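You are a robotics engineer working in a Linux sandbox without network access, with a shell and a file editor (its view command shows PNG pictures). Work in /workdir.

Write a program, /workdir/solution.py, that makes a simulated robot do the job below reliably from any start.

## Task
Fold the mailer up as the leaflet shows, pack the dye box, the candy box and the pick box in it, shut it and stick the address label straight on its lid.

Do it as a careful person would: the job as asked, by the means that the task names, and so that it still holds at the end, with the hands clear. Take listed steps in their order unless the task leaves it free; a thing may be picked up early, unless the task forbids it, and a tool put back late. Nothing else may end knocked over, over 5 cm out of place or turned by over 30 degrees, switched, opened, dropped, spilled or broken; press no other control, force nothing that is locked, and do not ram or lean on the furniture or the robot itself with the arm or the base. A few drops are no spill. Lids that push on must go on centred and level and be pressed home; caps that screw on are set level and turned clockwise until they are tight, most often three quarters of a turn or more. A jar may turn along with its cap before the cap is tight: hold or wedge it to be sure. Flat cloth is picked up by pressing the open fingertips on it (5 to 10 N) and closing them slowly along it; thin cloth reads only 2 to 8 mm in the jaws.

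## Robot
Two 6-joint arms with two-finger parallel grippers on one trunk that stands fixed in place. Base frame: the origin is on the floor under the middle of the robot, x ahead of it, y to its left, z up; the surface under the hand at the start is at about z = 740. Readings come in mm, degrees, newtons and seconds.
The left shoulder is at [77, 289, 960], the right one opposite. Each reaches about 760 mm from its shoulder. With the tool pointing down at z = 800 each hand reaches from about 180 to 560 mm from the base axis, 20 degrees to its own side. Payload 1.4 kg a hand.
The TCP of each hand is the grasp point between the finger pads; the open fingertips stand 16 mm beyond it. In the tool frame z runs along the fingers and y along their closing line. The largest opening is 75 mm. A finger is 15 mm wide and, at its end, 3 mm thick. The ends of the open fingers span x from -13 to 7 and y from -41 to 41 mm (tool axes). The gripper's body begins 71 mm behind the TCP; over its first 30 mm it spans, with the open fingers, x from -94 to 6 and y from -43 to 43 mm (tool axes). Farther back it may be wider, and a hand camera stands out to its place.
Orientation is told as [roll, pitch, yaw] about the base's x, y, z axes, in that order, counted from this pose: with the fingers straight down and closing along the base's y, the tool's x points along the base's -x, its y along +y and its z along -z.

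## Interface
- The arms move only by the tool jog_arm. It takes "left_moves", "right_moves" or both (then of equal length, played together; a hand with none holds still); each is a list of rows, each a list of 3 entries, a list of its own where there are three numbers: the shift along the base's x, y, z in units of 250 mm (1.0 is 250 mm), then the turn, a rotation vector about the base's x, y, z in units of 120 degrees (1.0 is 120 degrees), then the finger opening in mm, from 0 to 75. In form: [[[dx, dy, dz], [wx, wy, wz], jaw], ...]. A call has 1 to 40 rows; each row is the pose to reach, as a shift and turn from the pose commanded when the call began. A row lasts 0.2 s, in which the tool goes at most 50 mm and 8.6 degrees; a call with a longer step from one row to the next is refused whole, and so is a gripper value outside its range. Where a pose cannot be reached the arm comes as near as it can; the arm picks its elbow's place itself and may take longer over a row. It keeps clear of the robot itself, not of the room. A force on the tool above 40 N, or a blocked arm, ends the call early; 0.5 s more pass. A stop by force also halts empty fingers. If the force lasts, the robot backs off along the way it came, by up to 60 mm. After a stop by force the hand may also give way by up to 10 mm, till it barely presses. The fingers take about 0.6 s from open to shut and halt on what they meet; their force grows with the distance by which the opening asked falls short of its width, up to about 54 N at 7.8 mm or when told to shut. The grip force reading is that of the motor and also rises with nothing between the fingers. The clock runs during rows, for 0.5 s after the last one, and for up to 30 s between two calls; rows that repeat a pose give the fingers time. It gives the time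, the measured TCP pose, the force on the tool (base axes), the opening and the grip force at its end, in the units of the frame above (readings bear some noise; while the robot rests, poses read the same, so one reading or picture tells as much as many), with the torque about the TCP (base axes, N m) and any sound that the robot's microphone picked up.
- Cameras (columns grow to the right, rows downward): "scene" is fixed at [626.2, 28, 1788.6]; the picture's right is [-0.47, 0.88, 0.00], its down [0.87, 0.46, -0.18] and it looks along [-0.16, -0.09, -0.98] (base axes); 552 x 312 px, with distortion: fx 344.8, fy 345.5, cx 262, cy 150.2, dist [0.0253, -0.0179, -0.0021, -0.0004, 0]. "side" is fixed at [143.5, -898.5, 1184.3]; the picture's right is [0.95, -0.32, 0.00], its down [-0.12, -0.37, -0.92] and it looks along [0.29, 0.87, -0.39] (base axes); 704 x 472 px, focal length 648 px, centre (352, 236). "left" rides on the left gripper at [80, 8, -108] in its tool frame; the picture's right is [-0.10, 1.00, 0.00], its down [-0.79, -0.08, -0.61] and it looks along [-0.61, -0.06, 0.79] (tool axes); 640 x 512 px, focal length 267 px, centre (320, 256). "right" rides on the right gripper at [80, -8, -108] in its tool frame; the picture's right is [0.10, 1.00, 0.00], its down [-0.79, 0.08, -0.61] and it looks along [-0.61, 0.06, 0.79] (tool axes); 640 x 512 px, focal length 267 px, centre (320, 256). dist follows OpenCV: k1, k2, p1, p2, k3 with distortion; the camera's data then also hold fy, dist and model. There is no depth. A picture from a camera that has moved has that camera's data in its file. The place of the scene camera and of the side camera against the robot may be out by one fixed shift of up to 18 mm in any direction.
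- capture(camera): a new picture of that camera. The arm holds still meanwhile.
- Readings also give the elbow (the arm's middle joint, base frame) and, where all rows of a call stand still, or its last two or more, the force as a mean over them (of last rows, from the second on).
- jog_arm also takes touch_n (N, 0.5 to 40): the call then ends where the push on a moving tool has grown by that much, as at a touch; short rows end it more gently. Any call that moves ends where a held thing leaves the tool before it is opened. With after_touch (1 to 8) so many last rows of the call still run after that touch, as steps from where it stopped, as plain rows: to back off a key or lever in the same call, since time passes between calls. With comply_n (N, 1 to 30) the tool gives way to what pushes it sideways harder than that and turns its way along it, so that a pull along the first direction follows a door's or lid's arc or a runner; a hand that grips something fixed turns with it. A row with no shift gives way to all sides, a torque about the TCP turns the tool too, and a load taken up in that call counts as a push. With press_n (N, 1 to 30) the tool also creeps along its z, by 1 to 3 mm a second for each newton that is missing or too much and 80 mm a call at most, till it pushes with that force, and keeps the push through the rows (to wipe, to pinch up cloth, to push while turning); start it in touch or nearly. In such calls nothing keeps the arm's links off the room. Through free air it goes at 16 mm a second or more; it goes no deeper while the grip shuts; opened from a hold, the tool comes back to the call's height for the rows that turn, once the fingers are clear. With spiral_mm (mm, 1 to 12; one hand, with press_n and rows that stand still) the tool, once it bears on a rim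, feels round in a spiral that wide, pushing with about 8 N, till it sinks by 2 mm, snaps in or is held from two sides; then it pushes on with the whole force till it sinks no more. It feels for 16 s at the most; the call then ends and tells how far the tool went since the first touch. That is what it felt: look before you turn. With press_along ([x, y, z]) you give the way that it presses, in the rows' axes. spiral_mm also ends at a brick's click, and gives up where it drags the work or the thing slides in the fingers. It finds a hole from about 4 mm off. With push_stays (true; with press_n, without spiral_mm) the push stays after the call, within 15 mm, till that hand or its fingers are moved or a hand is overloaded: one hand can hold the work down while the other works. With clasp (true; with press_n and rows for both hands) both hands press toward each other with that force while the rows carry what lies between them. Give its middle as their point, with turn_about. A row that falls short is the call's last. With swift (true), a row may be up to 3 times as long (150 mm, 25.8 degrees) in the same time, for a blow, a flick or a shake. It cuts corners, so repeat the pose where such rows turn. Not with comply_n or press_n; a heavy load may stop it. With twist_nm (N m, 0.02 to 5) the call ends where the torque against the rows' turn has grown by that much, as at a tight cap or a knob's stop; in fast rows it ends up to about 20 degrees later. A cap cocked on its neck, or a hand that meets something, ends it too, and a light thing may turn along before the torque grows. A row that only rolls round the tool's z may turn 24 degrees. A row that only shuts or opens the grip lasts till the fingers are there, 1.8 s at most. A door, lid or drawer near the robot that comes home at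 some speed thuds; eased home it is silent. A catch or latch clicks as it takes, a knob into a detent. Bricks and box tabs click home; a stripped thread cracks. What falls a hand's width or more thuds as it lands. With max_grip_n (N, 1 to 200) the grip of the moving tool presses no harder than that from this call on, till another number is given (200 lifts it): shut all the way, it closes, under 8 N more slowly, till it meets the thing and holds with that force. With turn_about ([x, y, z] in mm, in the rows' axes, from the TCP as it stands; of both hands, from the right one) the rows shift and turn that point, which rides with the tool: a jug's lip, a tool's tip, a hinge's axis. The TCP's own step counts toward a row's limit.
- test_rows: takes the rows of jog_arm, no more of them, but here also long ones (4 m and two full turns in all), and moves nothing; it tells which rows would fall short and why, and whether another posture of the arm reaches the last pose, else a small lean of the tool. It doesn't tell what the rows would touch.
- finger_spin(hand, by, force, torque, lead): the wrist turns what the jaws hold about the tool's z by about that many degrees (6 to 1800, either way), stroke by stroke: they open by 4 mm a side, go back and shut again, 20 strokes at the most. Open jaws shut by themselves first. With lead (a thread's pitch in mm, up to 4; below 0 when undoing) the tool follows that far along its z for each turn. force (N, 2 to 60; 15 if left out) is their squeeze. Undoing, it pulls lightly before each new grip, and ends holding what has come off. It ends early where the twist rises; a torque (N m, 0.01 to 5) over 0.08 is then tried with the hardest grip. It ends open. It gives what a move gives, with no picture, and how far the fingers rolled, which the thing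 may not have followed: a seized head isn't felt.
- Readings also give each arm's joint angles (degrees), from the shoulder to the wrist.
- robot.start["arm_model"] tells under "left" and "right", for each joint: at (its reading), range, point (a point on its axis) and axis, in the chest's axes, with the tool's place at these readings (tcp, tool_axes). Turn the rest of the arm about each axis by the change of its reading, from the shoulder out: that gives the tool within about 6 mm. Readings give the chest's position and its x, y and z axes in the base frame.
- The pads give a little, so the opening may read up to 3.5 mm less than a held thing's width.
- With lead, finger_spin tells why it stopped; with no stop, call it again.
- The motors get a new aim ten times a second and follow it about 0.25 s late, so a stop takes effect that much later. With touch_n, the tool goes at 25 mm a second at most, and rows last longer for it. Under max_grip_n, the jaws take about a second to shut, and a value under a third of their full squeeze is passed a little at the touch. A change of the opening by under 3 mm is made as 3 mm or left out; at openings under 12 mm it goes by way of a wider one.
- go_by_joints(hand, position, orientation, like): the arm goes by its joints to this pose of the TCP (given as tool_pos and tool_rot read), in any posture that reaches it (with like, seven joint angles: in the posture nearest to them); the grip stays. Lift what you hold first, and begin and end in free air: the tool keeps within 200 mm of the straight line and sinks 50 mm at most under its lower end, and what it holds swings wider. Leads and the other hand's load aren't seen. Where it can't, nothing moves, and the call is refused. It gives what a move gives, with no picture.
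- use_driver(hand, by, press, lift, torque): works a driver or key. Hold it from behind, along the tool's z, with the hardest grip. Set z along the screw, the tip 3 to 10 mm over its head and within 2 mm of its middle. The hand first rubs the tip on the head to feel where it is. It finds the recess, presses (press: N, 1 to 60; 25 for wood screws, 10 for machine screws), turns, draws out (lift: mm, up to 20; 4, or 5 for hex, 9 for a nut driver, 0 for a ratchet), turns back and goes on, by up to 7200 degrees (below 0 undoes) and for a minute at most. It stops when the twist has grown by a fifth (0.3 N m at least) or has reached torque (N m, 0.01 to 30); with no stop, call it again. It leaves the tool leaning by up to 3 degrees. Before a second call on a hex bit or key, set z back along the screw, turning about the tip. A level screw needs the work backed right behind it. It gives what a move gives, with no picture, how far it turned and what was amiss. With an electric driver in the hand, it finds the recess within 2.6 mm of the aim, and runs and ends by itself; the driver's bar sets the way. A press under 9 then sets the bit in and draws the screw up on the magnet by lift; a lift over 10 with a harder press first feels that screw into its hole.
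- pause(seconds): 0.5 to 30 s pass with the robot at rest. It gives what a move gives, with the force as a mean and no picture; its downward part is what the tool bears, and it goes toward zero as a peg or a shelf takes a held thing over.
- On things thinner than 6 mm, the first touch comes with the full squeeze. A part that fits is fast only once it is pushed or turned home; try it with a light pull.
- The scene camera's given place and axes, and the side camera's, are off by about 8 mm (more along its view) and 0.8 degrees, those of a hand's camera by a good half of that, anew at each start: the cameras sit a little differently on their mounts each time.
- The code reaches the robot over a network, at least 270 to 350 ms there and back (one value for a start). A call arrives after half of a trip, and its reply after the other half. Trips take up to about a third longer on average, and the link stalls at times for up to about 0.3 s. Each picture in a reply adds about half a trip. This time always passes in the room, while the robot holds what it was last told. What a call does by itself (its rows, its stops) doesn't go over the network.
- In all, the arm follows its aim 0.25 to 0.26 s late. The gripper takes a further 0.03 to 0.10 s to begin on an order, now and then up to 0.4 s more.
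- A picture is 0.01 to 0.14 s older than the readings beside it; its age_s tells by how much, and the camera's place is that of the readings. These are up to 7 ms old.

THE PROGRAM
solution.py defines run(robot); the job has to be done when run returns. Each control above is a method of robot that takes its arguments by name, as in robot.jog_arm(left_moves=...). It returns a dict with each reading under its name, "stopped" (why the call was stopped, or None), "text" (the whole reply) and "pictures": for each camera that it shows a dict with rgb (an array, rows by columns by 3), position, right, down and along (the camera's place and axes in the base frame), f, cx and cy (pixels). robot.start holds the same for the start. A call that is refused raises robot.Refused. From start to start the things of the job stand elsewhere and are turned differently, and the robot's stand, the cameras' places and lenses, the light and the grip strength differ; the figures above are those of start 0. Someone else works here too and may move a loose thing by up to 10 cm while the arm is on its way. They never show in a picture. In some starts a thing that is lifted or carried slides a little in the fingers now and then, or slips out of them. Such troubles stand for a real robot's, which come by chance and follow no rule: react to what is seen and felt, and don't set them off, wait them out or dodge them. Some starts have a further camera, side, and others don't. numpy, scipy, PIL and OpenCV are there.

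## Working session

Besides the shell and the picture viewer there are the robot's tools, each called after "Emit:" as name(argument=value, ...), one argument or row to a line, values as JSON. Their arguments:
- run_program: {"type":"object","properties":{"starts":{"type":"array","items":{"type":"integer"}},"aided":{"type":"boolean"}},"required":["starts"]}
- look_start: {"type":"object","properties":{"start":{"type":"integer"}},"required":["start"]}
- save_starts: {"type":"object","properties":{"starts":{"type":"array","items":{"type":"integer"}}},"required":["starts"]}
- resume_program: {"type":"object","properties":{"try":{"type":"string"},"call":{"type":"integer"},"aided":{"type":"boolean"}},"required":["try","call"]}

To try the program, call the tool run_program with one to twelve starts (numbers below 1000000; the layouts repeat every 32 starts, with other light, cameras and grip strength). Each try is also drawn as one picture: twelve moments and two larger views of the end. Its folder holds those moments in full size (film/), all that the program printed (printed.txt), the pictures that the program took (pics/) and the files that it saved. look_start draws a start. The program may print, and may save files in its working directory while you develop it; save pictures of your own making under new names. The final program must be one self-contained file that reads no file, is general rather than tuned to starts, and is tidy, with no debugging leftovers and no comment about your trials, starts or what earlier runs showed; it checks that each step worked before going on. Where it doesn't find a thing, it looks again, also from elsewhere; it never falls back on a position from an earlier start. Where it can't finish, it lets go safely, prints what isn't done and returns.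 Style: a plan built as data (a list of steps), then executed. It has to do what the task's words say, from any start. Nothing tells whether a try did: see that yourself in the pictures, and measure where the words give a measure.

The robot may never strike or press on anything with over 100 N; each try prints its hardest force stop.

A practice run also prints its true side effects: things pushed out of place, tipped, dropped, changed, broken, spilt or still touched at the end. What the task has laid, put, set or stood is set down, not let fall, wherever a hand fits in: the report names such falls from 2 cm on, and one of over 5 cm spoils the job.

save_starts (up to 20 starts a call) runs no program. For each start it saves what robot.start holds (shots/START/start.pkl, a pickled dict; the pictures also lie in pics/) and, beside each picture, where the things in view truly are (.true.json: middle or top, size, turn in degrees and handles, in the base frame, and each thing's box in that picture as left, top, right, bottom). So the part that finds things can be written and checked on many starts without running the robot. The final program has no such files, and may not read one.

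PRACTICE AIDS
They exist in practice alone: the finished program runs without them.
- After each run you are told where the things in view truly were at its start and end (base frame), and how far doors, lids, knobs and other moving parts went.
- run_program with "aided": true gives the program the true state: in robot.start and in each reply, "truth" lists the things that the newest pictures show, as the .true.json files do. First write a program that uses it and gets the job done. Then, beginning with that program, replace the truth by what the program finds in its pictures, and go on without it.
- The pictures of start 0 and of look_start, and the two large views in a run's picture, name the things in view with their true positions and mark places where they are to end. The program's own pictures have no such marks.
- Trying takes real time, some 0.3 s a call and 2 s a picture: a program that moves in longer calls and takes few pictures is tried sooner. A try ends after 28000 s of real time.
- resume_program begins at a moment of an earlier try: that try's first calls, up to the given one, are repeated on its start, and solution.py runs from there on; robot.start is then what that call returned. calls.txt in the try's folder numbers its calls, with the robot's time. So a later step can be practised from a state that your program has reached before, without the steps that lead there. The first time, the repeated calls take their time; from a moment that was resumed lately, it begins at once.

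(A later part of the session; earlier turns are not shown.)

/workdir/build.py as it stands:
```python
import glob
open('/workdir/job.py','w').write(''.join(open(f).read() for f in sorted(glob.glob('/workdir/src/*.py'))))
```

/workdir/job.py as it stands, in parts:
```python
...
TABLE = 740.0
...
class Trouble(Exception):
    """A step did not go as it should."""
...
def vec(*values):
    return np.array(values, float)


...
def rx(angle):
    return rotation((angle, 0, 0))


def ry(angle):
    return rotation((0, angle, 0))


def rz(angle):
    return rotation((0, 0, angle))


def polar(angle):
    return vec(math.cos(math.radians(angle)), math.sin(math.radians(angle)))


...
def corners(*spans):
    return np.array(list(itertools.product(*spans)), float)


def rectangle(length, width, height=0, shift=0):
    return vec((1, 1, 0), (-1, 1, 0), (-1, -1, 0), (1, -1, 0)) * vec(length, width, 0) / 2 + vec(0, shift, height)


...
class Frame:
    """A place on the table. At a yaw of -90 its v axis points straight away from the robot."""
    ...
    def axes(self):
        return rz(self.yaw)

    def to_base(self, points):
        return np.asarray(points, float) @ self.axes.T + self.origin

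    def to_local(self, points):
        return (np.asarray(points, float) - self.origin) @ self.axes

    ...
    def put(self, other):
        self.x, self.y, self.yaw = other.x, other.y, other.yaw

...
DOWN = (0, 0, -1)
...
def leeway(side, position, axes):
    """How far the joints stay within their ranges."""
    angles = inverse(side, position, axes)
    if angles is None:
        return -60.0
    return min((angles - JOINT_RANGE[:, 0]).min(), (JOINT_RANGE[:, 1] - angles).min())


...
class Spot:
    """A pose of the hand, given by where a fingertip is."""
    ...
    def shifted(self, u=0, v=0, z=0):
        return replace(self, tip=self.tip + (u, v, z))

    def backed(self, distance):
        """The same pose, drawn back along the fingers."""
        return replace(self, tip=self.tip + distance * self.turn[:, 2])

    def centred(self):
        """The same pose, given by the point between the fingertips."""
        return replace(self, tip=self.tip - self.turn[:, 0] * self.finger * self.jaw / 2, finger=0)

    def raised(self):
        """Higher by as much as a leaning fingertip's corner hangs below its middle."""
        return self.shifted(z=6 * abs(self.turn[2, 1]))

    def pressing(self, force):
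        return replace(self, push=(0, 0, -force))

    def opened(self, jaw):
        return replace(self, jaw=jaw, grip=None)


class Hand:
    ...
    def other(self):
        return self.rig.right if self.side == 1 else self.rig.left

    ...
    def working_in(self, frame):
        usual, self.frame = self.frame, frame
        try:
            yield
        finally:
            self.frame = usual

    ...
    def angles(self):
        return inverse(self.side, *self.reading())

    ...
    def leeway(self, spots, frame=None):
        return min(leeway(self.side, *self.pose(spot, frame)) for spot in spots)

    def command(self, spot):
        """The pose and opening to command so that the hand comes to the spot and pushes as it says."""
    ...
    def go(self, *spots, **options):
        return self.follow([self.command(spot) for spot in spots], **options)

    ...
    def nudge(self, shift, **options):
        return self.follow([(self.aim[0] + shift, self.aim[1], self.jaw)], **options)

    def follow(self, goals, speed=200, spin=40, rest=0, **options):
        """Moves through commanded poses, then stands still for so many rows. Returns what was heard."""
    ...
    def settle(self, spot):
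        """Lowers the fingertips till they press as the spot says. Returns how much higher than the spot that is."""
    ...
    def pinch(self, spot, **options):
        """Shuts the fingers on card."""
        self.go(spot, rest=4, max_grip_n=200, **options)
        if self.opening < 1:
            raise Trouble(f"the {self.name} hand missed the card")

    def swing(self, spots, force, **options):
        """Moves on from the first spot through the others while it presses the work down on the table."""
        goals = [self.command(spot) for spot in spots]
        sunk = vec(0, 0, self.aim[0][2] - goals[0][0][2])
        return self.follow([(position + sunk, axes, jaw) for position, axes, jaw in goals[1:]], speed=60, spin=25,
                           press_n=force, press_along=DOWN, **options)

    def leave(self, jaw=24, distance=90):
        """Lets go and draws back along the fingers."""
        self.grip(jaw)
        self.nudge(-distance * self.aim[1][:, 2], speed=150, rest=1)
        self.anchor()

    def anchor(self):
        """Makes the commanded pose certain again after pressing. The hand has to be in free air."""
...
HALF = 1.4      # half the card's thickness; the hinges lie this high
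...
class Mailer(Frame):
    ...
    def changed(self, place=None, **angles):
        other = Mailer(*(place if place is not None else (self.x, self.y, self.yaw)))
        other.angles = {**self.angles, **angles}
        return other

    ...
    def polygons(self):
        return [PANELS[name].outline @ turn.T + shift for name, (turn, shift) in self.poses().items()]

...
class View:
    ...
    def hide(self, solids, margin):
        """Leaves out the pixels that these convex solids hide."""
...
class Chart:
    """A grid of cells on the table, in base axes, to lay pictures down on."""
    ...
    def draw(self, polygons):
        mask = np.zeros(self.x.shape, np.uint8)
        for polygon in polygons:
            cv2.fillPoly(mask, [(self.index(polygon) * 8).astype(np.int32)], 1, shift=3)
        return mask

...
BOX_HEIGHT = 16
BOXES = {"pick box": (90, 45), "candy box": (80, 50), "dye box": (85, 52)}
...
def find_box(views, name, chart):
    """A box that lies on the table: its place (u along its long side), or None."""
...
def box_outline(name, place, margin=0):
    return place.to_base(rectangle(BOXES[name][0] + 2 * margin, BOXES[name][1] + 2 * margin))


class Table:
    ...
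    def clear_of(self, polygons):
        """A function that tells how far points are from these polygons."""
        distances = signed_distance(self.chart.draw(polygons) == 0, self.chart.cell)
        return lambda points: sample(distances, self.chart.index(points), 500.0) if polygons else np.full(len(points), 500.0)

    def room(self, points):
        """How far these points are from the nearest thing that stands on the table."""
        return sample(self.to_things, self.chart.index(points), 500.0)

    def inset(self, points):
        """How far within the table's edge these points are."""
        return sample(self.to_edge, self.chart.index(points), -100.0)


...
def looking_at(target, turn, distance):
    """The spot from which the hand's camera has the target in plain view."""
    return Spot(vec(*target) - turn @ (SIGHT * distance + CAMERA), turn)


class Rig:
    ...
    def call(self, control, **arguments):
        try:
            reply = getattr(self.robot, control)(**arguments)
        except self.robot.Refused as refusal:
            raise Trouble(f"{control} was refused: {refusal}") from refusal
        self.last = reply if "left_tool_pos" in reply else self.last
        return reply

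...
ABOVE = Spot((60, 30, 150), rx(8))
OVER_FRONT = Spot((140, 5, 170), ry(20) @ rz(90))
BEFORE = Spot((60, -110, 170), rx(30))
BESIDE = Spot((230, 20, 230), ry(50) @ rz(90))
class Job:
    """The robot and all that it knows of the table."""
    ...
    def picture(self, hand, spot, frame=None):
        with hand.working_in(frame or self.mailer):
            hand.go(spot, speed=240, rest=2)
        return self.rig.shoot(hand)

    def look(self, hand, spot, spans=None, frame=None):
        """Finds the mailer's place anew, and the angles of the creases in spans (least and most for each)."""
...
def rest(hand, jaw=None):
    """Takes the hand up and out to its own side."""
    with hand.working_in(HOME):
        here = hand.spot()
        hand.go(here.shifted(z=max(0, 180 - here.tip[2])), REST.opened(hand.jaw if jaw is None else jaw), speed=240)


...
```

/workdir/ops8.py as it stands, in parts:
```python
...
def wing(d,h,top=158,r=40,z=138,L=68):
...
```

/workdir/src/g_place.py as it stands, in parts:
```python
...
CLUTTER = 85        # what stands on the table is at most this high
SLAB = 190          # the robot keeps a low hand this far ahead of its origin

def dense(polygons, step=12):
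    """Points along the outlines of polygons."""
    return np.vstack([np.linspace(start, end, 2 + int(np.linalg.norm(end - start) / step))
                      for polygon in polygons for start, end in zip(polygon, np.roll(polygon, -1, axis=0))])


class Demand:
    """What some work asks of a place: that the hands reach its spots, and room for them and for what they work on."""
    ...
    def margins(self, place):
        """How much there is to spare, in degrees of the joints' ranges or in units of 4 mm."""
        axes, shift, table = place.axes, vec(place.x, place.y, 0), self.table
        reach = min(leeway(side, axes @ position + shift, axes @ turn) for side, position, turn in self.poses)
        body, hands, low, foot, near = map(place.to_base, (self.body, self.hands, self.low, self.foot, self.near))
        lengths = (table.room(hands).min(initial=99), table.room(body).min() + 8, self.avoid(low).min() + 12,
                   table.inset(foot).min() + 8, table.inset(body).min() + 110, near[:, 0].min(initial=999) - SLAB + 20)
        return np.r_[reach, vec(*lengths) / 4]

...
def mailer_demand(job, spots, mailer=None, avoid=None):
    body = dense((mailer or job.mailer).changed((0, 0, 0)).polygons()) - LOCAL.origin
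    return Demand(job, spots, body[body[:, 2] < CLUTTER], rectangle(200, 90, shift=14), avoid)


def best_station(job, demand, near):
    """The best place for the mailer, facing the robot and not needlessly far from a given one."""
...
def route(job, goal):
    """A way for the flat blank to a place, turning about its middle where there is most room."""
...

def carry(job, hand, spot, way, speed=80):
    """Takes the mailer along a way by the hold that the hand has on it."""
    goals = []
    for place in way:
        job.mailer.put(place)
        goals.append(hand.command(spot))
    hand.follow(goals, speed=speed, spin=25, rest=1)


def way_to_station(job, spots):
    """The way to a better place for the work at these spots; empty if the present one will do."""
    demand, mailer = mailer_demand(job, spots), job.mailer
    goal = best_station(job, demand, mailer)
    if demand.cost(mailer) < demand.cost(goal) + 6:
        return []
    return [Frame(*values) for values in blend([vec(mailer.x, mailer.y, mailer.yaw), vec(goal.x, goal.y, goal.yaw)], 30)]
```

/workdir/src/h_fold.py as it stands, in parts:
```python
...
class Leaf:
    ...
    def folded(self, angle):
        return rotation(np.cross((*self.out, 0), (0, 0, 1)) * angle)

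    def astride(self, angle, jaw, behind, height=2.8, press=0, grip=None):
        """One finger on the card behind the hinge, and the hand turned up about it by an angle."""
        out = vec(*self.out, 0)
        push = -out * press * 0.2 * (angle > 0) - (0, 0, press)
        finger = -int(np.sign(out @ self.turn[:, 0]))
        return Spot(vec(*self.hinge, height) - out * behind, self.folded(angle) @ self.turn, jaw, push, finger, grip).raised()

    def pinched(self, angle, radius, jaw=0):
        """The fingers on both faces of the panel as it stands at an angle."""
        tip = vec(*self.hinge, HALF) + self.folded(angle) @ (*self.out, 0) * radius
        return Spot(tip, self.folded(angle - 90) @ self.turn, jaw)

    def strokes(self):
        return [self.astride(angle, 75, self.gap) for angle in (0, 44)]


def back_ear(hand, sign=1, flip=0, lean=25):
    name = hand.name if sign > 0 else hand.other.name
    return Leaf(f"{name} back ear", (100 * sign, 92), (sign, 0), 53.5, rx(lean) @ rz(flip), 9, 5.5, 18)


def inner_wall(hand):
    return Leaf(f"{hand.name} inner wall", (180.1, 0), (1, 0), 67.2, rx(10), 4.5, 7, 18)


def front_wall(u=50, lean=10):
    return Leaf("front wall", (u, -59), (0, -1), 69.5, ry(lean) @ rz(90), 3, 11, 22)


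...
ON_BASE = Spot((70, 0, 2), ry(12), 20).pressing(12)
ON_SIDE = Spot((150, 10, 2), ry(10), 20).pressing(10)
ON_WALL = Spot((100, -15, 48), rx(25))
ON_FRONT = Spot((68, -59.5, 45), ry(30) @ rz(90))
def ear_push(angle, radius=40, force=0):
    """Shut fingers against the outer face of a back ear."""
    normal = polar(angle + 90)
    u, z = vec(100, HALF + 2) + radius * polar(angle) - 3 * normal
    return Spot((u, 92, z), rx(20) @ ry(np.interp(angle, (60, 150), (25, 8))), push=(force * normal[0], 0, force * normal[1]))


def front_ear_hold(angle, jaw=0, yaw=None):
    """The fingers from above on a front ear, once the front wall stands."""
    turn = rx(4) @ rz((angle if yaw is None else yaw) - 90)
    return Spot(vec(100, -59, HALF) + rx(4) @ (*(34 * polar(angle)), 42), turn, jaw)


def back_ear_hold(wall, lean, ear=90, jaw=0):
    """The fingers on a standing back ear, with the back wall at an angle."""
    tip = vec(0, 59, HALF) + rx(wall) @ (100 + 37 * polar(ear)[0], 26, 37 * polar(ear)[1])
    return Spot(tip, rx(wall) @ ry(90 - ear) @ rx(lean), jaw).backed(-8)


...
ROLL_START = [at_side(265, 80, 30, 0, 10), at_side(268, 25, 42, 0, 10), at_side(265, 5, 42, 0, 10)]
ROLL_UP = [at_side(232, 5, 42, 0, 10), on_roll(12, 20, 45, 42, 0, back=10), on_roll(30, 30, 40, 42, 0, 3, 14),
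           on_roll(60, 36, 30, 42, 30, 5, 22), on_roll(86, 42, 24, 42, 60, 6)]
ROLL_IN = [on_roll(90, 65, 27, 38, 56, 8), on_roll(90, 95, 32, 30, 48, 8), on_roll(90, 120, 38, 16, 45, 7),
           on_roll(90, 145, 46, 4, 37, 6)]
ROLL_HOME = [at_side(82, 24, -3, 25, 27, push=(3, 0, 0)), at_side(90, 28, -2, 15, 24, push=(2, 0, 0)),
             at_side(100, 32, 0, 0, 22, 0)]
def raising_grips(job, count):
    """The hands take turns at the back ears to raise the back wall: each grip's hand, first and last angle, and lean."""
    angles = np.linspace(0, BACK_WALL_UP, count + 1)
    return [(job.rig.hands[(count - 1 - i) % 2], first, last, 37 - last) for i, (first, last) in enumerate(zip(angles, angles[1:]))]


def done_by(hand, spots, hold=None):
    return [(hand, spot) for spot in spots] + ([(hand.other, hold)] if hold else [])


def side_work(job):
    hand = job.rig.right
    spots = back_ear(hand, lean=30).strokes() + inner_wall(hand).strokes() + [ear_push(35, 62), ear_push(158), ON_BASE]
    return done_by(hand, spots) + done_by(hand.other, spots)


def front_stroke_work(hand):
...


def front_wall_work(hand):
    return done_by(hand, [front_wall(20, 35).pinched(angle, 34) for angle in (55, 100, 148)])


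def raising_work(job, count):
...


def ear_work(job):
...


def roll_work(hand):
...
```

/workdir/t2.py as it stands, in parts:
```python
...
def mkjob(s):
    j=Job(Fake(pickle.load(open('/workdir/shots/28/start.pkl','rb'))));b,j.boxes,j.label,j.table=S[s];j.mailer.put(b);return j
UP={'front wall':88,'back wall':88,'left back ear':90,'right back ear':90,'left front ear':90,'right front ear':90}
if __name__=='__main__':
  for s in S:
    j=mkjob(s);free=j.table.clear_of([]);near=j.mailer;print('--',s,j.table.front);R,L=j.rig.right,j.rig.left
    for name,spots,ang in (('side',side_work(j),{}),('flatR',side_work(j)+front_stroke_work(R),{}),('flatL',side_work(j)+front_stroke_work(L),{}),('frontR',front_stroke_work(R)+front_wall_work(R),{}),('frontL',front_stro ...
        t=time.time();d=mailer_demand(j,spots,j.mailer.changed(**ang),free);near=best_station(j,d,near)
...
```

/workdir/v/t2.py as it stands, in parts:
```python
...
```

```bash
cd /workdir; python3 - <<'E'
p='src/g_place.py';s=open(p).read()
s=s.replace("SLAB = 190          # the robot keeps a low hand this far ahead of its origin","SLAB = vec(166, TABLE + 115)    # the upper front edge of the robot's foot: x and z")
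s=s.replace("near[:, 0].min(initial=999) - SLAB + 20)","slab.min(initial=99))")
s=s.replace("        lengths = (","        beyond = near[:, ::2] - SLAB\n        slab = np.linalg.norm(np.maximum(beyond, 0), axis=1) + np.minimum(beyond.max(axis=1), 0)\n        lengths = (")
open(p,'w').write(s)
p='src/d_view2.py';s=open(p).read()
print(s.count('TRUNK'))
E
sed -i 's/for s in S:/for s in (2,19,27,29):/' t2.py; python3 build.py; python3 t2.py; cat > t3.py <<'E'
from t2 import *
for s in (27,29,2,19):
    j=mkjob(s);tb=j.table;ch=tb.chart
    print(s,[ (y,ch.x[0][(tb.taken[int((y+750)/4)])&(ch.x[0]>450)].min(initial=999)) for y in (-200,-100,0,100,150,200)])
E
python3 t3.py
```

```text
2
-- 2 150.0
side [332 -49 -90] [9 8 9 9 9 9 8] | flatR [332 -49 -90] [9 8 9 9 9 9 8] | flatL [332 -49 -90] [9 8 9 9 9 9 8]
frontR [ 362  -49 -106] [9 9 3 9 9 9 3] | frontL [400  30 -66] [9 9 3 9 9 9 8]
ears [350   4 -90] [9 9 8 9 9 9 9] | rollR [ 409    8 -102] [9 4 6 9 9 9 5] | rollL [ 410 -120  -87] [9 8 9 9 9 9 9]
-- 19 150.0
side [338  11 -87] [9 8 8 9 9 9 8] | flatR [338  15 -87] [9 9 8 9 9 9 8] | flatL [338  15 -87] [9 9 8 9 9 9 8]
frontR [362  68 -99] [9 9 3 9 9 9 2] | frontL [400  71 -66] [9 9 6 9 9 9 8]
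ears [344  30 -90] [8 9 7 9 9 9 7] | rollR [393  75 -72] [9 3 6 9 9 9 9] | rollL [394 -68 -88] [9 8 9 9 9 9 9]
-- 27 150.0
side [322 -64 -90] [9 4 8 9 9 9 6] | flatR [322 -64 -90] [9 4 8 9 9 9 6] | flatL [322 -64 -90] [9 4 8 9 9 9 6]
frontR [337 -64 -98] [ 8  9  2  9  9  9 -1] | frontL [337 -90 -81] [9 9 3 9 9 9 0]
ears [337 -30 -90] [7 9 4 9 9 9 5] | rollR [ 397  -49 -102] [9 3 7 9 9 9 2] | rollL [ 410 -172  -90] [9 8 9 9 9 9 9]
-- 29 150.0
side [331  90 -92] [7 4 6 9 9 9 7] | flatR [331  90 -92] [7 4 6 9 9 9 7] | flatL [331  90 -92] [7 4 6 9 9 9 7]
frontR [338  90 -99] [9 9 4 9 9 9 0] | frontL [338  64 -80] [9 9 4 9 9 9 0]
ears [337  45 -88] [7 7 5 9 9 9 5] | rollR [ 400  112 -102] [9 3 7 9 9 9 3] | rollL [403 -26 -96] [9 8 9 9 9 9 9]
27 [(-200, np.float64(656.0)), (-100, np.float64(656.0)), (0, np.float64(652.0)), (100, np.float64(999.0)), (150, np.float64(824.0)), (200, np.float64(999.0))]
29 [(-200, np.float64(452.0)), (-100, np.float64(656.0)), (0, np.float64(656.0)), (100, np.float64(660.0)), (150, np.float64(660.0)), (200, np.float64(660.0))]
2 [(-200, np.float64(676.0)), (-100, np.float64(680.0)), (0, np.float64(680.0)), (100, np.float64(999.0)), (150, np.float64(999.0)), (200, np.float64(999.0))]
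19 [(-200, np.float64(664.0)), (-100, np.float64(668.0)), (0, np.float64(672.0)), (100, np.float64(999.0)), (150, np.float64(999.0)), (200, np.float64(999.0))]
```

```bash
cd /workdir; sed -i 's/pinched(angle, 34) for angle in (55, 100, 148)/pinched(angle, 34) for angle in (66, 100, 148)/' src/h_fold.py
cat > src/i_fold.py <<'E'


# ---------------------------------------------------------------- folding: skills

def stroke(hand, leaf, angle, top, tilt):
    """Creases a panel upward: one finger holds the card down behind the hinge, the other turns the free edge up."""
    flat, span = angle < 6, leaf.length * polar(angle)[0]
    behind = min(9, leaf.gap + 0.6 * (leaf.length - span))
    wide, tilt, grip = min(75, span + behind + 7), tilt if flat else 1.5, leaf.length - 15 if flat else 0

    def landed(jaw, height, grip=None):
        spot = leaf.astride(-tilt, jaw, behind, height, leaf.press, grip)
        return spot.centred() if flat else spot

    hand.go(leaf.astride(-tilt, wide, behind, 80), leaf.astride(-tilt, wide, behind, 16), rest=1)
    height = 1.8 + hand.settle(landed(wide, 1.8))
    hand.go(landed(span + behind, height, grip), rest=8, max_grip_n=leaf.squeeze * (1.6 if angle > 30 else 1))
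    caught = hand.opening > span - 8
    if caught:
        jaw = hand.opening
        hand.go(*[leaf.astride(turned, jaw, behind, height, leaf.press, grip) for turned in np.linspace(-tilt, top, 9)], spin=20, rest=1)
    if flat or hand.opening > 0.6 * leaf.length:
        turned = top if caught else -tilt
        hand.go(leaf.astride(turned, min(75, hand.opening + 12), behind, height, 0.3 * leaf.press), rest=2, max_grip_n=200)
        hand.go(leaf.astride(0.6 * turned, 75, behind, 35), leaf.astride(0, 75, behind, 90))
        return
    hand.go(leaf.astride(0, 3, HALF, height + 1, 8, 0), rest=4, max_grip_n=200)
    hand.go(*[leaf.astride(turned, 3, HALF, height + 1 + turned / 30, 0.6 * leaf.press, 0) for turned in np.linspace(0, 25, 9)],
            spin=20, rest=3)
    hand.go(*[leaf.astride(turned, 3, HALF, height + 2, 2, 0) for turned in np.linspace(25, -10, 5)])
    hand.go(leaf.astride(-10, 24, 10, height + 5), rest=3)
    hand.go(leaf.astride(-5, 24, -5, height + 90))


def look_at_leaf(job, hand, leaf):
    """Measures a panel's crease from above and in front, however the mailer is turned."""
    target = job.mailer.to_base(hand.mirror @ vec(*leaf.hinge, 0))
    spot = OVER_FRONT.shifted(-50, 64) if leaf.crease == "front wall" else ABOVE.shifted(-100, -92)
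    job.look(hand, spot, {leaf.crease: (-2, 100)}, Frame(*target[:2]))
    return job.angle(leaf.crease)


def raise_leaf(job, hand, leaf, goal, top=44):
    """Strokes a panel up till it stays at an angle."""
    for tilt in (2.2, 3.4, 1.2, 4.6, 2.8, 0.4, 5.4, 1.8, 4.0, 2.4):
        if look_at_leaf(job, hand, leaf) >= goal:
            return
        stroke(hand, leaf, job.angle(leaf.crease), top, tilt)
    raise Trouble(f"the {leaf.crease} does not come up")


def take_leaf(job, hand, leaf, radius, angle):
    """Pinches a panel that stands up, with the fingers at an angle near its own."""
    around = leaf.pinched(angle, radius, 40 if angle > 55 else 30)
    hand.go(around.backed(55).shifted(z=50), around.backed(55), rest=1)
    hand.go(around, speed=80, rest=1)
    try:
        hand.pinch(leaf.pinched(angle, radius))
    except Trouble:
        hand.leave(30)
        raise


def best_handle(job, way):
    """The hand and the back ear by which the blank gets farthest along a way, and how far that is."""
    def progress(choice):
        hand, leaf = choice
        angle = job.angle(leaf.crease)
        hold = leaf.pinched(max(angle, 50), 30)
        start = hand.leeway([hold, hold.backed(55)] + (leaf.strokes() if angle < 42 else []))
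        leeways = np.array([start] + [hand.leeway([hold], place) for place in way])
        count = int(np.argmax(np.append(leeways, -1) < 4)) - 1
        return count * (1 if angle < 42 else 2) + min(leeways[:count + 1].min(initial=60), 15) / 20, count

    choices = [(hand, back_ear(hand, sign, flip, lean)) for hand in job.rig.hands
               for sign in (1, -1) for lean in (25, 32, 12, 0, -12) for flip in (0, 180)]
    best = max(choices, key=progress)
    return *best, progress(best)[1]


def bring_blank(job, spots, slack=6):
    """Slides the blank, by a back ear, to a place for the work at these spots."""
    demand = mailer_demand(job, spots)
    goal = best_station(job, demand, job.mailer)
    for _ in range(8):
        if demand.cost(job.mailer) < demand.cost(goal) + slack:
            return
        way = route(job, goal)
        hand, leaf, count = best_handle(job, way)
        if count < 1:
            raise Trouble("no ear of the blank is within reach")
        rest(hand.other)
        if look_at_leaf(job, hand, leaf) < 42:
            raise_leaf(job, hand, leaf, 45)
            continue
        angle = job.angle(leaf.crease) + 3
        take_leaf(job, hand, leaf, 30, angle)
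        hold = leaf.pinched(angle, 30)
        carry(job, hand, hold.shifted(z=3), [job.mailer.place()] + way[:count])
        hand.go(hold, speed=30)
        hand.leave(22, 60)
        look_at_leaf(job, hand, leaf)
        slack = max(slack, 25)
    raise Trouble("the blank does not come to its place")


@contextmanager
def held_down(hand, spot):
    """The hand presses the card on the table meanwhile."""
    hand.go(spot.pressing(0).shifted(z=108), spot.pressing(0).shifted(z=14), rest=1)
    hand.settle(spot)
    try:
        yield
    finally:
        rest(hand)


def lay_out(job):
    """Clears the boxes out of the way and brings the blank to where both hands can work on it."""
    work = side_work(job) + front_stroke_work(job.rig.right)
    park_boxes(job, work_area(job, work))
    bring_blank(job, work)


def fold_back_ear(job, hand):
    leaf = back_ear(hand)
    if hand.leeway(leaf.strokes()) < 8:
        leaf = back_ear(hand, lean=31)
    rest(hand.other)
    raise_leaf(job, hand, leaf, 44)
    if job.angle(leaf.crease) > 82:
        return
    with held_down(hand.other, ON_BASE):
        for _ in range(3):
            if look_at_leaf(job, hand, leaf) > 82:
                break
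            hand.go(ear_push(35, 62).shifted(z=70), ear_push(35, 62))
            hand.go(*[ear_push(angle, force=max(0, angle - 70) / 13) for angle in np.linspace(50, 158, 9)], speed=50, rest=8)
            hand.go(*[ear_push(angle) for angle in (130, 100, 75)], ear_push(65, 70), ear_push(70, 120), speed=90)
    if look_at_leaf(job, hand, leaf) < 78:
        raise Trouble(f"the {leaf.crease} does not stay up")


def crease_inner_wall(job, hand):
    """Lifts the inner wall's edge a little, so that a finger gets under it later."""
    rest(hand.other)
    raise_leaf(job, hand, inner_wall(hand), 10)


def fold_front_wall(job):
    """Strokes the front wall up, then bends it well beyond upright so that it stays standing."""
    def cost(hand):
        demand = mailer_demand(job, front_wall_work(hand))
        return demand.cost(best_station(job, demand, job.mailer)) + mailer_demand(job, front_stroke_work(hand)).cost(job.mailer)

    hand = min(job.rig.hands[::-1], key=cost)
    rest(hand.other)
    if job.angle("front wall") < 48:
        if hand.leeway([spot for _, spot in front_stroke_work(hand)]) < 0:
            bring_blank(job, front_stroke_work(hand))
            rest(hand.other)
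        raise_leaf(job, hand, front_wall(), 48, top=40)
    leaf = front_wall(20, 35)
    for _ in range(3):
        angle = look_at_leaf(job, hand, leaf)
        if angle > 80:
            return
        angle = max(angle, min(angle + 9, 80))
        take_leaf(job, hand, leaf, 34, angle)
        carry(job, hand, leaf.pinched(angle, 34), way_to_station(job, front_wall_work(hand)))
        hand.swing([leaf.pinched(turned, 34) for turned in np.linspace(angle, 148, 9)], 14, rest=6, push_stays=True)
        job.rig.call("pause", seconds=30)
        hand.swing([leaf.pinched(turned, 34) for turned in np.linspace(148, 85, 6)], 8)
        job.mailer.angles[leaf.crease] = 85
        hand.nudge((0, 0, 12), speed=50, rest=1)
        hand.anchor()
        carry(job, hand, leaf.pinched(85, 34), way_to_station(job, ear_work(job)))
        hand.leave()
    raise Trouble("the front wall does not stay up")


def fold_front_ear(job, hand):
    crease = f"{hand.name} front ear"
    spans = {"front wall": (70, 100), crease: (-10, 110)}
    rest(hand)
    with held_down(hand.other, ON_SIDE):
        for _ in range(4):
            job.look(hand, OVER_FRONT, spans)
            angle = job.angle(crease)
            if angle > 80:
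                return
            start = max(angle, 14)
            around = front_ear_hold(angle, 56, start)
            hand.go(around.shifted(z=80), around, rest=1)
            hand.go(front_ear_hold(start, 10), speed=20)
            hand.pinch(front_ear_hold(start))
            hand.go(*[front_ear_hold(turned) for turned in np.linspace(start, 158, 12)], rest=10)
            hand.go(*[front_ear_hold(turned) for turned in np.linspace(158, 87, 6)])
            hand.grip(24)
            hand.go(front_ear_hold(87, 24).shifted(z=80))
            job.mailer.angles[crease] = 87
    raise Trouble(f"the {crease} does not stay folded")


def raise_back_wall(job):
    """Swings the back wall up by its ears. The left hand keeps it up."""
    count = 2 if min(hand.leeway([spot]) for hand, spot in raising_work(job, 2)) > 3 else 4
    rest(job.rig.left)
    rest(job.rig.right)
    for hand, first, last, lean in raising_grips(job, count):
        crease = f"{hand.name} back ear"
        job.look(hand, ABOVE.shifted(20, -first, first / 2), {"back wall": (first - 15, first + 10), crease: (65, 105)})
        first, ear = job.angle("back wall"), job.angle(crease)
        around = back_ear_hold(first, lean, ear, 30)
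        hand.go(around.backed(90), around.backed(40))
        hand.go(around, speed=80, rest=1)
        hand.pinch(back_ear_hold(first, lean, ear))
        if hand.other.opening < 10 and first > 10:
            hand.other.leave(distance=70)
            rest(hand.other)
        walls = np.linspace(first, last, 8)
        hand.swing([back_ear_hold(wall, lean, np.interp(wall - first, (0, 20), (ear, 90))) for wall in walls],
                   8 if last < 50 else 14, rest=5, push_stays=True)
        job.mailer.angles.update({"back wall": last, crease: 90})
    job.look(job.rig.right, BEFORE, {"back wall": (60, 100)})
    if job.angle("back wall") < 78:
        raise Trouble("the back wall does not come up")


def slide_by_ear(job):
    """The left hand, which holds the back wall up, slides the mailer to where the right wall can be rolled."""
    hand, way = job.rig.left, way_to_station(job, roll_work(job.rig.right))
    if way:
        rest(hand.other)
        hold = hand.spot()
        spots = [replace(hold, tip=hand.mirror @ job.mailer.to_local(place.to_base(hand.mirror @ hold.tip)),
                         turn=hand.mirror @ job.mailer.axes.T @ place.axes @ hand.mirror @ hold.turn) for place in way]
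        hand.swing([hold] + spots, 6, rest=2, push_stays=True)
        job.mailer.put(way[-1])


def roll_wall(job, hand):
    """Rolls a side wall over the two ears and presses it home. The other hand holds the mailer."""
    name = hand.name
    job.look(hand, BEFORE.shifted(70), {f"{name} inner wall": (0, 40)})
    hand.go(*ROLL_START[:-1])
    hand.go(ROLL_START[-1], speed=60, rest=2)
    hand.go(*ROLL_UP, speed=50, rest=1)
    heard = hand.go(*ROLL_IN, speed=30, rest=1)
    for spot in ROLL_HOME[:-1]:
        heard += hand.go(spot, speed=20, rest=2)
    heard += hand.go(ROLL_HOME[-1], speed=20, rest=6, max_grip_n=12)
    for _ in range(3):
        if "click" not in heard:
            heard += hand.grip(0, rest=6, press_n=24, press_along=DOWN, push_stays=True)
    job.mailer.angles.update({f"{name} outer wall": 90, f"{name} wall top": 85, f"{name} inner wall": 95})
    job.mailer.angles.update({"front wall": 90, "back wall": 90, f"{name} back ear": 90, f"{name} front ear": 90})
    hand.grip(30, max_grip_n=200)
    hand.anchor()
    hand.go(ON_WALL.opened(30).shifted(z=60), speed=80)
    if "click" not in heard:
        raise Trouble(f"the {name} wall did not click home")


def take_wall(hand, spot, back):
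    """Takes hold of a standing wall from above."""
    hand.go(spot.opened(34).backed(back), spot.opened(34).backed(42), rest=1)
    hand.go(spot.opened(34), speed=80, rest=1)
    hand.pinch(spot)
    hand.go(spot.pressing(8), rest=1)


def release_wall(hand):
    hand.grip(30)
    hand.nudge(-60 * hand.aim[1][:, 2], speed=100)
    rest(hand)


def fold_right_wall(job):
    slide_by_ear(job)
    roll_wall(job, job.rig.right)


def fold_left_wall(job):
    left, right = job.rig.hands
    job.look(right, BEFORE)
    take_wall(right, ON_WALL, 85)
    if left.opening < 10:
        left.grip(20)
        left.anchor()
        left.nudge((0, 0, 70), speed=60)
    rest(left)
    carry(job, right, ON_WALL, way_to_station(job, roll_work(left)))
    right.go(ON_WALL.pressing(8), rest=1)
    roll_wall(job, left)
    rest(left)
    carry(job, right, ON_WALL, way_to_station(job, closing_work(job)))
    release_wall(right)
E
python3 - <<'E'
p='/workdir/src/g_place.py';s=open(p).read()
s=s.replace('''    goals = []
    for place in way:
        job.mailer.put(place)
        goals.append(hand.command(spot))
    hand.follow(goals, speed=speed, spin=25, rest=1)
''','''    goals = []
    for place in [job.mailer.place()] + way if way else []:
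        job.mailer.put(place)
        goals.append(hand.command(spot.shifted(z=3)))
    hand.follow(goals + [hand.command(spot)], speed=80, spin=25, rest=1)
''').replace("def carry(job, hand, spot, way, speed=80):","def carry(job, hand, spot, way):")
open(p,'w').write(s)
p='/workdir/src/i_fold.py';s=open(p).read()
s=s.replace('''        hold = leaf.pinched(angle, 30)
        carry(job, hand, hold.shifted(z=3), [job.mailer.place()] + way[:count])
        hand.go(hold, speed=30)
''','''        carry(job, hand, leaf.pinched(angle, 30), way[:count])
''')
open(p,'w').write(s)
E
cat > src/j_pack.py <<'E'


# ---------------------------------------------------------------- the boxes

PACKING_LEANS = (15, 22, 30)


def box_grip(name, lean, flip=0):
    """The open fingers round a box, in the box's frame."""
    return Spot((0, 0, 5), rz(flip) @ ry(lean) @ rz(90), BOXES[name][1] + 20).raised()


def box_demand(job, hand, name, grip, avoid):
    outline = dense([rectangle(*BOXES[name])], 30)
    return Demand(job, done_by(hand, [grip, grip.shifted(z=70)]), outline, outline * 1.3, avoid)


def others(job, name):
    return [box_outline(other, place) for other, place in job.boxes.items() if other != name]


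def facing(hand, place):
    """A frame at a place whose v axis points away from the hand's shoulder."""
    return Frame(place.x, place.y, math.degrees(math.atan2(place.y - 300 * hand.side, place.x - 60)) - 90)


def nearest_hand(job, place):
    return job.rig.left if place.y > 0 else job.rig.right


def look_for_box(job, hand, name):
    """Finds a box anew from close by, or else from farther up."""
    last = job.boxes[name]
    for distance, radius in ((230, 130), (340, 260)):
        frame = Frame(last.x, last.y, np.clip(facing(hand, last).yaw, -130, -50))
        spot = max((looking_at((0, 0, 0), rx(back), distance).opened(75) for back in (-10, 0, 12, 24, 36)),
                   key=lambda spot: min(hand.leeway([spot], frame), 12) + spot.turn[2, 2])
        view = job.picture(hand, spot, frame)
        view.hide(job.mailer.polygons() if job.angle("back wall") > 45 else [], 2)
        place, score = find_box([view], name, Chart((last.x - radius, last.x + radius), (last.y - radius, last.y + radius), 2.5))
        if score > 1.6:
            job.boxes[name] = place
            if place.distance(last) < 60:
                return
            return look_for_box(job, hand, name)
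    raise Trouble(f"the {name} is not to be found")


def move_box(job, hand, name, grip, goal, floor=0, over=28):
    """Picks a box up and sets it down on something so high. Tells whether it came along."""
    width, shut = BOXES[name][1], replace(grip, grip=0)
    with hand.working_in(job.boxes[name]):
        hand.go(grip.shifted(z=100), grip.shifted(z=26), rest=1)
        hand.go(grip, speed=40, rest=1)
        hand.go(shut, rest=6, max_grip_n=18)
        if abs(hand.opening - width + 1) < 5:
            hand.go(shut.shifted(z=over), speed=80)
    held = abs(hand.opening - width + 1) < 5
    with hand.working_in(goal):
        for spot, speed in ((shut.shifted(z=over), 150), (shut.shifted(z=floor + 8), 80), (shut.shifted(z=floor).pressing(2), 20)):
            if held:
                hand.go(spot, speed=speed, rest=1)
                job.boxes[name] = goal
                held = hand.opening > width - 6
    hand.grip(width + 8, max_grip_n=200)
    hand.nudge((0, 0, max(100 - floor, 40)), speed=100)
    return held


def rake(job, hand, name):
    """Draws a far box toward the shoulder with the fingertips."""
    frame = facing(hand, job.boxes[name])
    behind = frame.to_local(box_outline(name, job.boxes[name]))[:, 1].max() + 16
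    pull = np.clip(math.hypot(frame.x - 60, frame.y - 300 * hand.side) - 450, 50, 130) + 16
    spots = [Spot((0, behind, 4), rx(lean), 36).raised() for lean in range(10, 46, 3)]
    spot = next((spot for spot in spots if hand.leeway([spot, spot.shifted(z=40)], frame) > 2), spots[-1])
    with hand.working_in(frame):
        hand.go(spot.shifted(v=-60, z=100), spot.shifted(z=40), rest=1)
        hand.go(spot, speed=40, rest=1)
        hand.go(spot.shifted(v=-pull), speed=40, rest=1)
        hand.go(spot.shifted(v=14 - pull), spot.shifted(v=14 - pull, z=80), speed=80)
    job.boxes[name] = Frame(*frame.to_base((0, 16 - pull, 0))[:2], job.boxes[name].yaw)


def packing_grip(job, hand, name, place, avoid):
    """The best grip by which a box at this place can go straight into the mailer: its cost, lean and flip."""
    return min((box_demand(job, hand, name, box_grip(name, lean, flip), avoid).cost(place) + lean / 10, lean, flip)
               for lean in PACKING_LEANS for flip in (0, 180))


def best_parking(job, hand, name, area):
    """A grip on a box and a place for it outside an area, from where it can be packed; None if it is too far to take."""
    here, near = job.boxes[name], job.table.clear_of(others(job, name))
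    outside, outline = job.table.clear_of(area + others(job, name)), dense([rectangle(*BOXES[name])], 30)
    grips = [box_grip(name, lean, flip) for lean in range(-40, 41, 10) for flip in (0, 180)]
    takes = sorted(((demand.cost(here) + 20 * (1 - grip.turn[2, 2]), grip, demand) for grip in grips
                    for demand in [box_demand(job, hand, name, grip, near)] if demand.margins(here)[0] > 2), key=lambda take: take[0])
    if not takes:
        return None
    packing = [box_demand(job, hand, name, box_grip(name, PACKING_LEANS[0], flip), near) for flip in (0, 180)]
    options = []
    for x, y, yaw in corners(job.table.front + np.arange(45, 420, 20), hand.side * np.arange(100, 540, 20), range(0, 180, 30)):
        place = Frame(x, y, yaw)
        points = place.to_base(outline)
        spare = min(outside(points).min(), job.table.room(points).min(), job.table.inset(points).min())
        if spare > 0:
            crossing = job.table.room(np.linspace((here.x, here.y), (x, y), 8)).min()
            cost = min(demand.cost(place) for demand in packing) + (max(0, 25 - spare) ** 2 + max(0, 70 - crossing) ** 2) / 10
            options.append((cost + place.distance(here) / 40, place))
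    options = sorted(options, key=lambda option: option[0])[:60]
    if not options:
        raise Trouble(f"there is no room for the {name}")
    return min(((cost + taking + demand.cost(turned), grip, turned) for cost, place in options for taking, grip, demand in takes[:6]
                for turned in (place, Frame(place.x, place.y, place.yaw + 180))), key=lambda choice: choice[0])[1:]


def park_box(job, name, area):
    """Sees to it that a box lies outside an area and ready to be packed."""
    hand, outside = nearest_hand(job, job.boxes[name]), job.table.clear_of(area)
    rest(hand.other)
    for _ in range(8):
        look_for_box(job, hand, name)
        place = job.boxes[name]
        ready = packing_grip(job, hand, name, place, job.table.clear_of(others(job, name)))[0] < 60
        if ready and outside(dense([box_outline(name, place)])).min() > 0:
            return hand
        choice = best_parking(job, hand, name, area)
        if choice:
            move_box(job, hand, name, *choice)
        else:
            rake(job, hand, name)
    raise Trouble(f"the {name} cannot be set aside")


def work_area(job, spots):
    """Polygons that cover the blank's way to its place for the work at these spots, and the low hands in all the later work."""
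    free, rig = job.table.clear_of([]), job.rig
    standing = job.mailer.changed(**{"front wall": 90, "back wall": 90})
    stages = [(spots, None), (front_wall_work(rig.right), None), (ear_work(job), None), (roll_work(rig.right), standing),
              (roll_work(rig.left), standing.changed(**{"right outer wall": 90}))]
    area, place = [], job.mailer
    for work, mailer in stages:
        demand = mailer_demand(job, work, mailer, free)
        place = best_station(job, demand, place)
        way = [job.mailer] + route(job, place) if work is spots else [place]
        area += [polygon for each in way for polygon in (mailer or job.mailer).changed((each.x, each.y, each.yaw)).polygons()]
        area += [place.to_base(rectangle(24, 24) + point) for point in demand.low]
    return area


def park_boxes(job, area):
    def distance(name):
        place = job.boxes[name]
        return math.hypot(place.x - 60, abs(place.y) - 300)

    for name in sorted(job.boxes, key=distance):
        park_box(job, name, area)
    for hand in job.rig.hands:
        rest(hand)


def pack_box(job, name):
    """Sets a box down in the middle of the mailer, on those already there."""
    for _ in range(4):
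        hand = nearest_hand(job, job.boxes[name])
        rest(hand.other)
        job.look(hand, BEFORE)
        rest(hand)
        hand = park_box(job, name, [job.mailer.to_base(rectangle(300, 170))])
        _, lean, flip = packing_grip(job, hand, name, job.boxes[name], job.table.clear_of(others(job, name)))
        goal = Frame(*job.mailer.to_base((0, -2, 0))[:2], job.mailer.yaw - flip)
        packed = move_box(job, hand, name, box_grip(name, lean, flip), goal, 2 * HALF + BOX_HEIGHT * len(job.packed), 90)
        rest(hand)
        if packed:
            job.packed.append(name)
            del job.boxes[name]
            return
    raise Trouble(f"the {name} does not get into the mailer")


def packing_work(job):
    grip = box_grip("dye box", PACKING_LEANS[0])
    return [(hand, grip.shifted(z=height)) for hand in job.rig.hands for height in (20, 90)]
E
cat > src/k_shut.py <<'E'


# ---------------------------------------------------------------- shutting the lid

LID_HINGE = vec(0, 59, 71.6)
LID_LENGTH = 114.4


def wing_push(angle, lid=59.0, radius=40):
    """One finger behind the standing lid, the other against the back of a wing."""
    across = np.interp(angle, (0, 90, 150), (3.4, 2, HALF))
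    u, v = vec(92.5, lid) + radius * polar(-angle) + across * polar(90 - angle)
    jaw = max(0, lid + HALF + np.interp(angle, (100, 135), (12, 0)) - v)
    return Spot((u, v, 138), ry(68) @ rz(90), jaw, (-np.interp(angle, (0, 90, 160), (0, 5, 3)), 0, 0), -1)


def flap_hold(flap, lid, jaw=0):
    """The fingers on both faces of the tuck flap. Both angles count from upright, toward the robot."""
    return Spot(LID_HINGE + (45, 0, 0) + rx(lid) @ (0, 0, LID_LENGTH) + rx(flap) @ (0, 0, 36), rx(flap) @ ry(45) @ rz(90), jaw)


def flap_push(angle, lid, above=0):
    """One finger behind the lid, the other on top of the folded flap."""
    point = rx(angle) @ (0, HALF, 44)
    jaw = HALF + np.interp(angle, (60, 110), (8, 0)) - point[1]
    tip = LID_HINGE + (25, 0, 0) + rx(lid) @ (point + (0, 0, LID_LENGTH + above + 2.5))
    return Spot(tip, rx(lid) @ ry(25) @ rz(90), jaw, (0, 0, -np.interp(angle, (50, 100, 150), (0, 9, 7))), -1)


def tucking(lid, flap, back, radius, force=0, spare=0, above=0):
    """One finger on the lid so far from the flap's crease, the other on the flap, which they keep folded."""
    along = polar(lid + 90)
    crease = LID_HINGE[1:] + LID_LENGTH * along
    on_flap = crease + radius * polar(lid + flap + 90) + HALF * polar(lid + flap)
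    span = crease - back * along + (HALF + spare) * polar(lid) - on_flap
    turn = rx(math.degrees(math.atan2(span[1], span[0]))) @ ry(12 + 13 * max(0, 1 - lid / 40)) @ rz(90)
    return Spot((10, on_flap[0], on_flap[1] + above), turn, np.hypot(*span), (0, 0, -force), -1)


def on_lid(lid, v, force, back):
    return Spot((10, v, 74 + (59 - v) * math.tan(math.radians(90 - lid))), rx(back) @ ry(12) @ rz(90), 72, (0, 0, -force), 1)


def closing_work(job):
    left, right = job.rig.hands
    each = [ON_FRONT, wing_push(-22), wing_push(158)]
    shutting = [flap_hold(0, 0), flap_hold(78, -20), flap_push(60, 0), tucking(0, 113, 20, 44), tucking(67, 112, 43, 36)]
    return packing_work(job) + done_by(left, each) + done_by(right, each + shutting) + labelling_work(job)


def lid_lean(job):
    return job.angle("lid") + job.angle("back wall") - 90


@contextmanager
def held_by_front(job, hand):
    """The hand holds the mailer by its front wall meanwhile."""
    rest(hand.other)
    job.look(hand, BEFORE)
    take_wall(hand, ON_FRONT, 85)
    try:
        yield
    finally:
        release_wall(hand)


def fold_wing(job, hand):
    crease = f"{hand.name} lid wing"
    with held_by_front(job, hand.other):
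        for _ in range(4):
            job.look(hand, BESIDE, {"lid": (-15, 25), crease: (-15, 110)})
            angle = job.angle(crease)
            if angle > 84:
                rest(hand)
                return
            lid = 59 - 66.4 * math.tan(math.radians(lid_lean(job)))
            start = wing_push(angle - 12, lid, 90)
            hand.go(start.shifted(z=60), start)
            hand.go(wing_push(angle - 22, lid), speed=80, rest=1)
            hand.go(*[wing_push(turned, lid) for turned in np.linspace(angle - 10, 90, 8)], speed=40, rest=1)
            hand.go(*[wing_push(turned, lid) for turned in np.linspace(100, 160, 7)], speed=30, rest=8)
            hand.go(*[wing_push(turned, lid) for turned in np.linspace(160, 70, 7)], wing_push(60, lid, 70), speed=50, rest=1)
            hand.nudge((0, 0, 60), speed=120)
            job.mailer.angles[crease] = 88
        raise Trouble(f"the {crease} does not stay folded")


def fold_flap(job):
    hand = job.rig.right
    with held_by_front(job, hand.other):
        for _ in range(5):
            job.look(hand, BESIDE, {"lid": (-15, 25), "tuck flap": (-15, 110)})
            lid, flap = lid_lean(job), job.angle("tuck flap")
            if flap > 78:
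                rest(hand)
                return
            if flap < 45:
                around = flap_hold(lid + flap, lid, 44)
                hand.go(around.backed(70))
                hand.go(around, speed=80, rest=1)
                hand.pinch(flap_hold(lid + flap, lid))
                hand.go(*[flap_hold(*angles) for angles in np.linspace((lid + flap, lid), (78, lid - 20), 8)], rest=8)
                hand.go(*[flap_hold(*angles) for angles in np.linspace((78, lid - 20), (52, 0), 4)])
                hand.grip(30)
                hand.go(flap_hold(52, 0, 30).backed(70))
                job.mailer.angles["tuck flap"] = 58
            else:
                hand.go(flap_push(flap, lid, 70), flap_push(flap, lid, 25))
                hand.go(*[flap_push(turned, lid) for turned in np.linspace(flap, 150, 10)], speed=30, rest=6)
                hand.go(*[flap_push(turned, lid) for turned in np.linspace(150, 70, 7)], flap_push(70, lid, 40), speed=60)
                job.mailer.angles["tuck flap"] = 84
        raise Trouble("the tuck flap does not stay folded")


def shut_lid(job):
    """Brings the lid down with its flap held folded, so that the flap goes in behind the front wall."""
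    hand = job.rig.right
    rest(hand.other)
    job.look(hand, BESIDE, {"lid": (-15, 60), "tuck flap": (60, 110)})
    first = lid_lean(job)
    hand.go(tucking(first, 90, 0, 44, spare=10, above=60), tucking(first, 90, 0, 44, spare=10, above=15))
    hand.go(tucking(first, 100, 10, 44, 3, 8), tucking(first, 108, 17, 44, 5, 4), tucking(first, 113, 20, 44, 5), speed=30, rest=2)
    hand.go(*[tucking(lid, 113, 20 + 0.35 * lid, 44 - 0.1 * lid, 5) for lid in np.linspace(first, 55, 7)], speed=40, rest=1)
    hand.go(*[tucking(lid, 112, 20 + 0.35 * lid, 44 - 0.12 * lid, 5) for lid in (61, 67)], speed=30, rest=1)
    hand.go(on_lid(68, -5, 5, 15), speed=30, rest=1)
    hand.go(on_lid(80, -10, 5, 5), on_lid(90, -12, 14, 0), speed=30, rest=3)
    hand.nudge((0, 0, 60), speed=120)
    job.mailer.angles.update({"lid": 90, "tuck flap": 90})
    job.look(hand, BESIDE, {"lid": (20, 95)})
    if job.angle("lid") < 85:
        raise Trouble("the lid does not stay shut")
E
cat > src/l_label.py <<'E'


# ---------------------------------------------------------------- the label

def labelling_work(job):
    return []


def stick_label(job):
    pass
E
cat > src/z_plan.py <<'E'


# ---------------------------------------------------------------- the plan

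PLAN = [
    ("look round", survey, ()),
    ("lay the blank out", lay_out, ()),
    ("fold the right back ear", fold_back_ear, ("right",)),
    ("crease the right inner wall", crease_inner_wall, ("right",)),
    ("fold the left back ear", fold_back_ear, ("left",)),
    ("crease the left inner wall", crease_inner_wall, ("left",)),
    ("fold the front wall", fold_front_wall, ()),
    ("fold the right front ear", fold_front_ear, ("right",)),
    ("fold the left front ear", fold_front_ear, ("left",)),
    ("raise the back wall", raise_back_wall, ()),
    ("roll the right wall", fold_right_wall, ()),
    ("roll the left wall", fold_left_wall, ()),
    ("pack the pick box", pack_box, ("pick box",)),
    ("pack the candy box", pack_box, ("candy box",)),
    ("pack the dye box", pack_box, ("dye box",)),
    ("fold the right wing", fold_wing, ("right",)),
    ("fold the left wing", fold_wing, ("left",)),
    ("fold the tuck flap", fold_flap, ()),
    ("shut the lid", shut_lid, ()),
    ("stick the label on", stick_label, ()),
]


def perform(job, action, arguments):
    action(job, *[getattr(job.rig, argument, argument) for argument in arguments])


def run(robot):
    job = Job(robot)
    for _, action, arguments in PLAN:
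        perform(job, action, arguments)
E
python3 build.py; cat > t3.py <<'E'
from t2 import *
ims=[]
for s in S:
    j=mkjob(s);j.boxes=dict(j.boxes);t=time.time()
    work=side_work(j)+front_stroke_work(j.rig.right);area=work_area(j,work);ch=j.table.chart
    im=np.zeros(ch.x.shape+(3,),np.uint8);im[j.table.to_edge>0]=90;im[ch.draw(area)>0]=(60,60,160);im[ch.draw(j.mailer.polygons())>0]=(0,0,255);im[j.table.taken]=255
    out=j.table.clear_of(area);msg=[]
    for name in sorted(j.boxes,key=lambda n:math.hypot(j.boxes[n].x-60,abs(j.boxes[n].y)-300)):
        hand=nearest_hand(j,j.boxes[name]);im[ch.draw([box_outline(name,j.boxes[name])])>0]=(255,128,0)
        for k in range(4):
            p=j.boxes[name];c=packing_grip(j,hand,name,p,j.table.clear_of(others(j,name)))
            if c[0]<60 and out(dense([box_outline(name,p)])).min()>0: msg.append('ok%d'%c[0]);break
            ch_=best_parking(j,hand,name,area)
            if ch_: j.boxes[name]=ch_[1];msg.append('move')
            else:
                f=facing(hand,p);pull=np.clip(math.hypot(f.x-60,f.y-300*hand.side)-450,50,130);j.boxes[name]=Frame(*f.to_base((0,-pull,0))[:2],p.yaw);msg.append('rake')
        im[ch.draw([box_outline(name,j.boxes[name])])>0]=(0,255,0)
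    d=mailer_demand(j,work);goal=best_station(j,d,j.mailer);way=route(j,goal);h,l,c=best_handle(j,way)
    print(s,msg,vec(goal.x,goal.y,goal.yaw).round(),d.margins(goal).min().round(),h.name,l.crease,c,len(way),'%.0fs'%(time.time()-t))
    ims.append(im.transpose(1,0,2)[::-1,::-1])
cv2.imwrite('v/a.png',np.vstack([np.hstack(ims[:4]),np.hstack(ims[4:])]))
E
python3 t3.py
```

```text
0 ['move', 'move', 'move', 'move', 'move', 'ok1', 'move', 'move', 'move', 'move'] [402. -52. -90.] 8.0 left right back ear 17 41 5s
1 ['ok15', 'move', 'move', 'move', 'move', 'move', 'move', 'move', 'move'] [374.  15. -90.] 8.0 left left back ear -1 38 6s
2 ['move', 'move', 'move', 'move', 'ok5', 'move', 'ok54'] [335. -45. -90.] 8.0 left left back ear 5 5 5s
14 ['move', 'move', 'move', 'move', 'move', 'ok2', 'rake', 'move', 'move', 'move'] [ 369.  -90. -100.] 8.0 left left back ear -1 27 6s
15 ['ok12', 'move', 'ok10', 'rake', 'move', 'move', 'move'] [430. -45. -99.] 6.0 right right back ear 9 9 5s
19 ['move', 'ok1', 'move', 'move', 'ok40', 'move', 'ok1'] [338.  11. -87.] 8.0 right right back ear 20 20 4s
27 ['move', 'ok1', 'move', 'ok6', 'move', 'move', 'move', 'move'] [322. -64. -90.] 4.0 right right back ear 8 8 5sTraceback (most recent call last):
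  File "/workdir/t3.py", line 13, in <module>
    ch_=best_parking(j,hand,name,area)
  File "/workdir/job.py", line 1723, in best_parking
    raise Trouble(f"there is no room for the {name}")
job.Trouble: there is no room for the candy box
```

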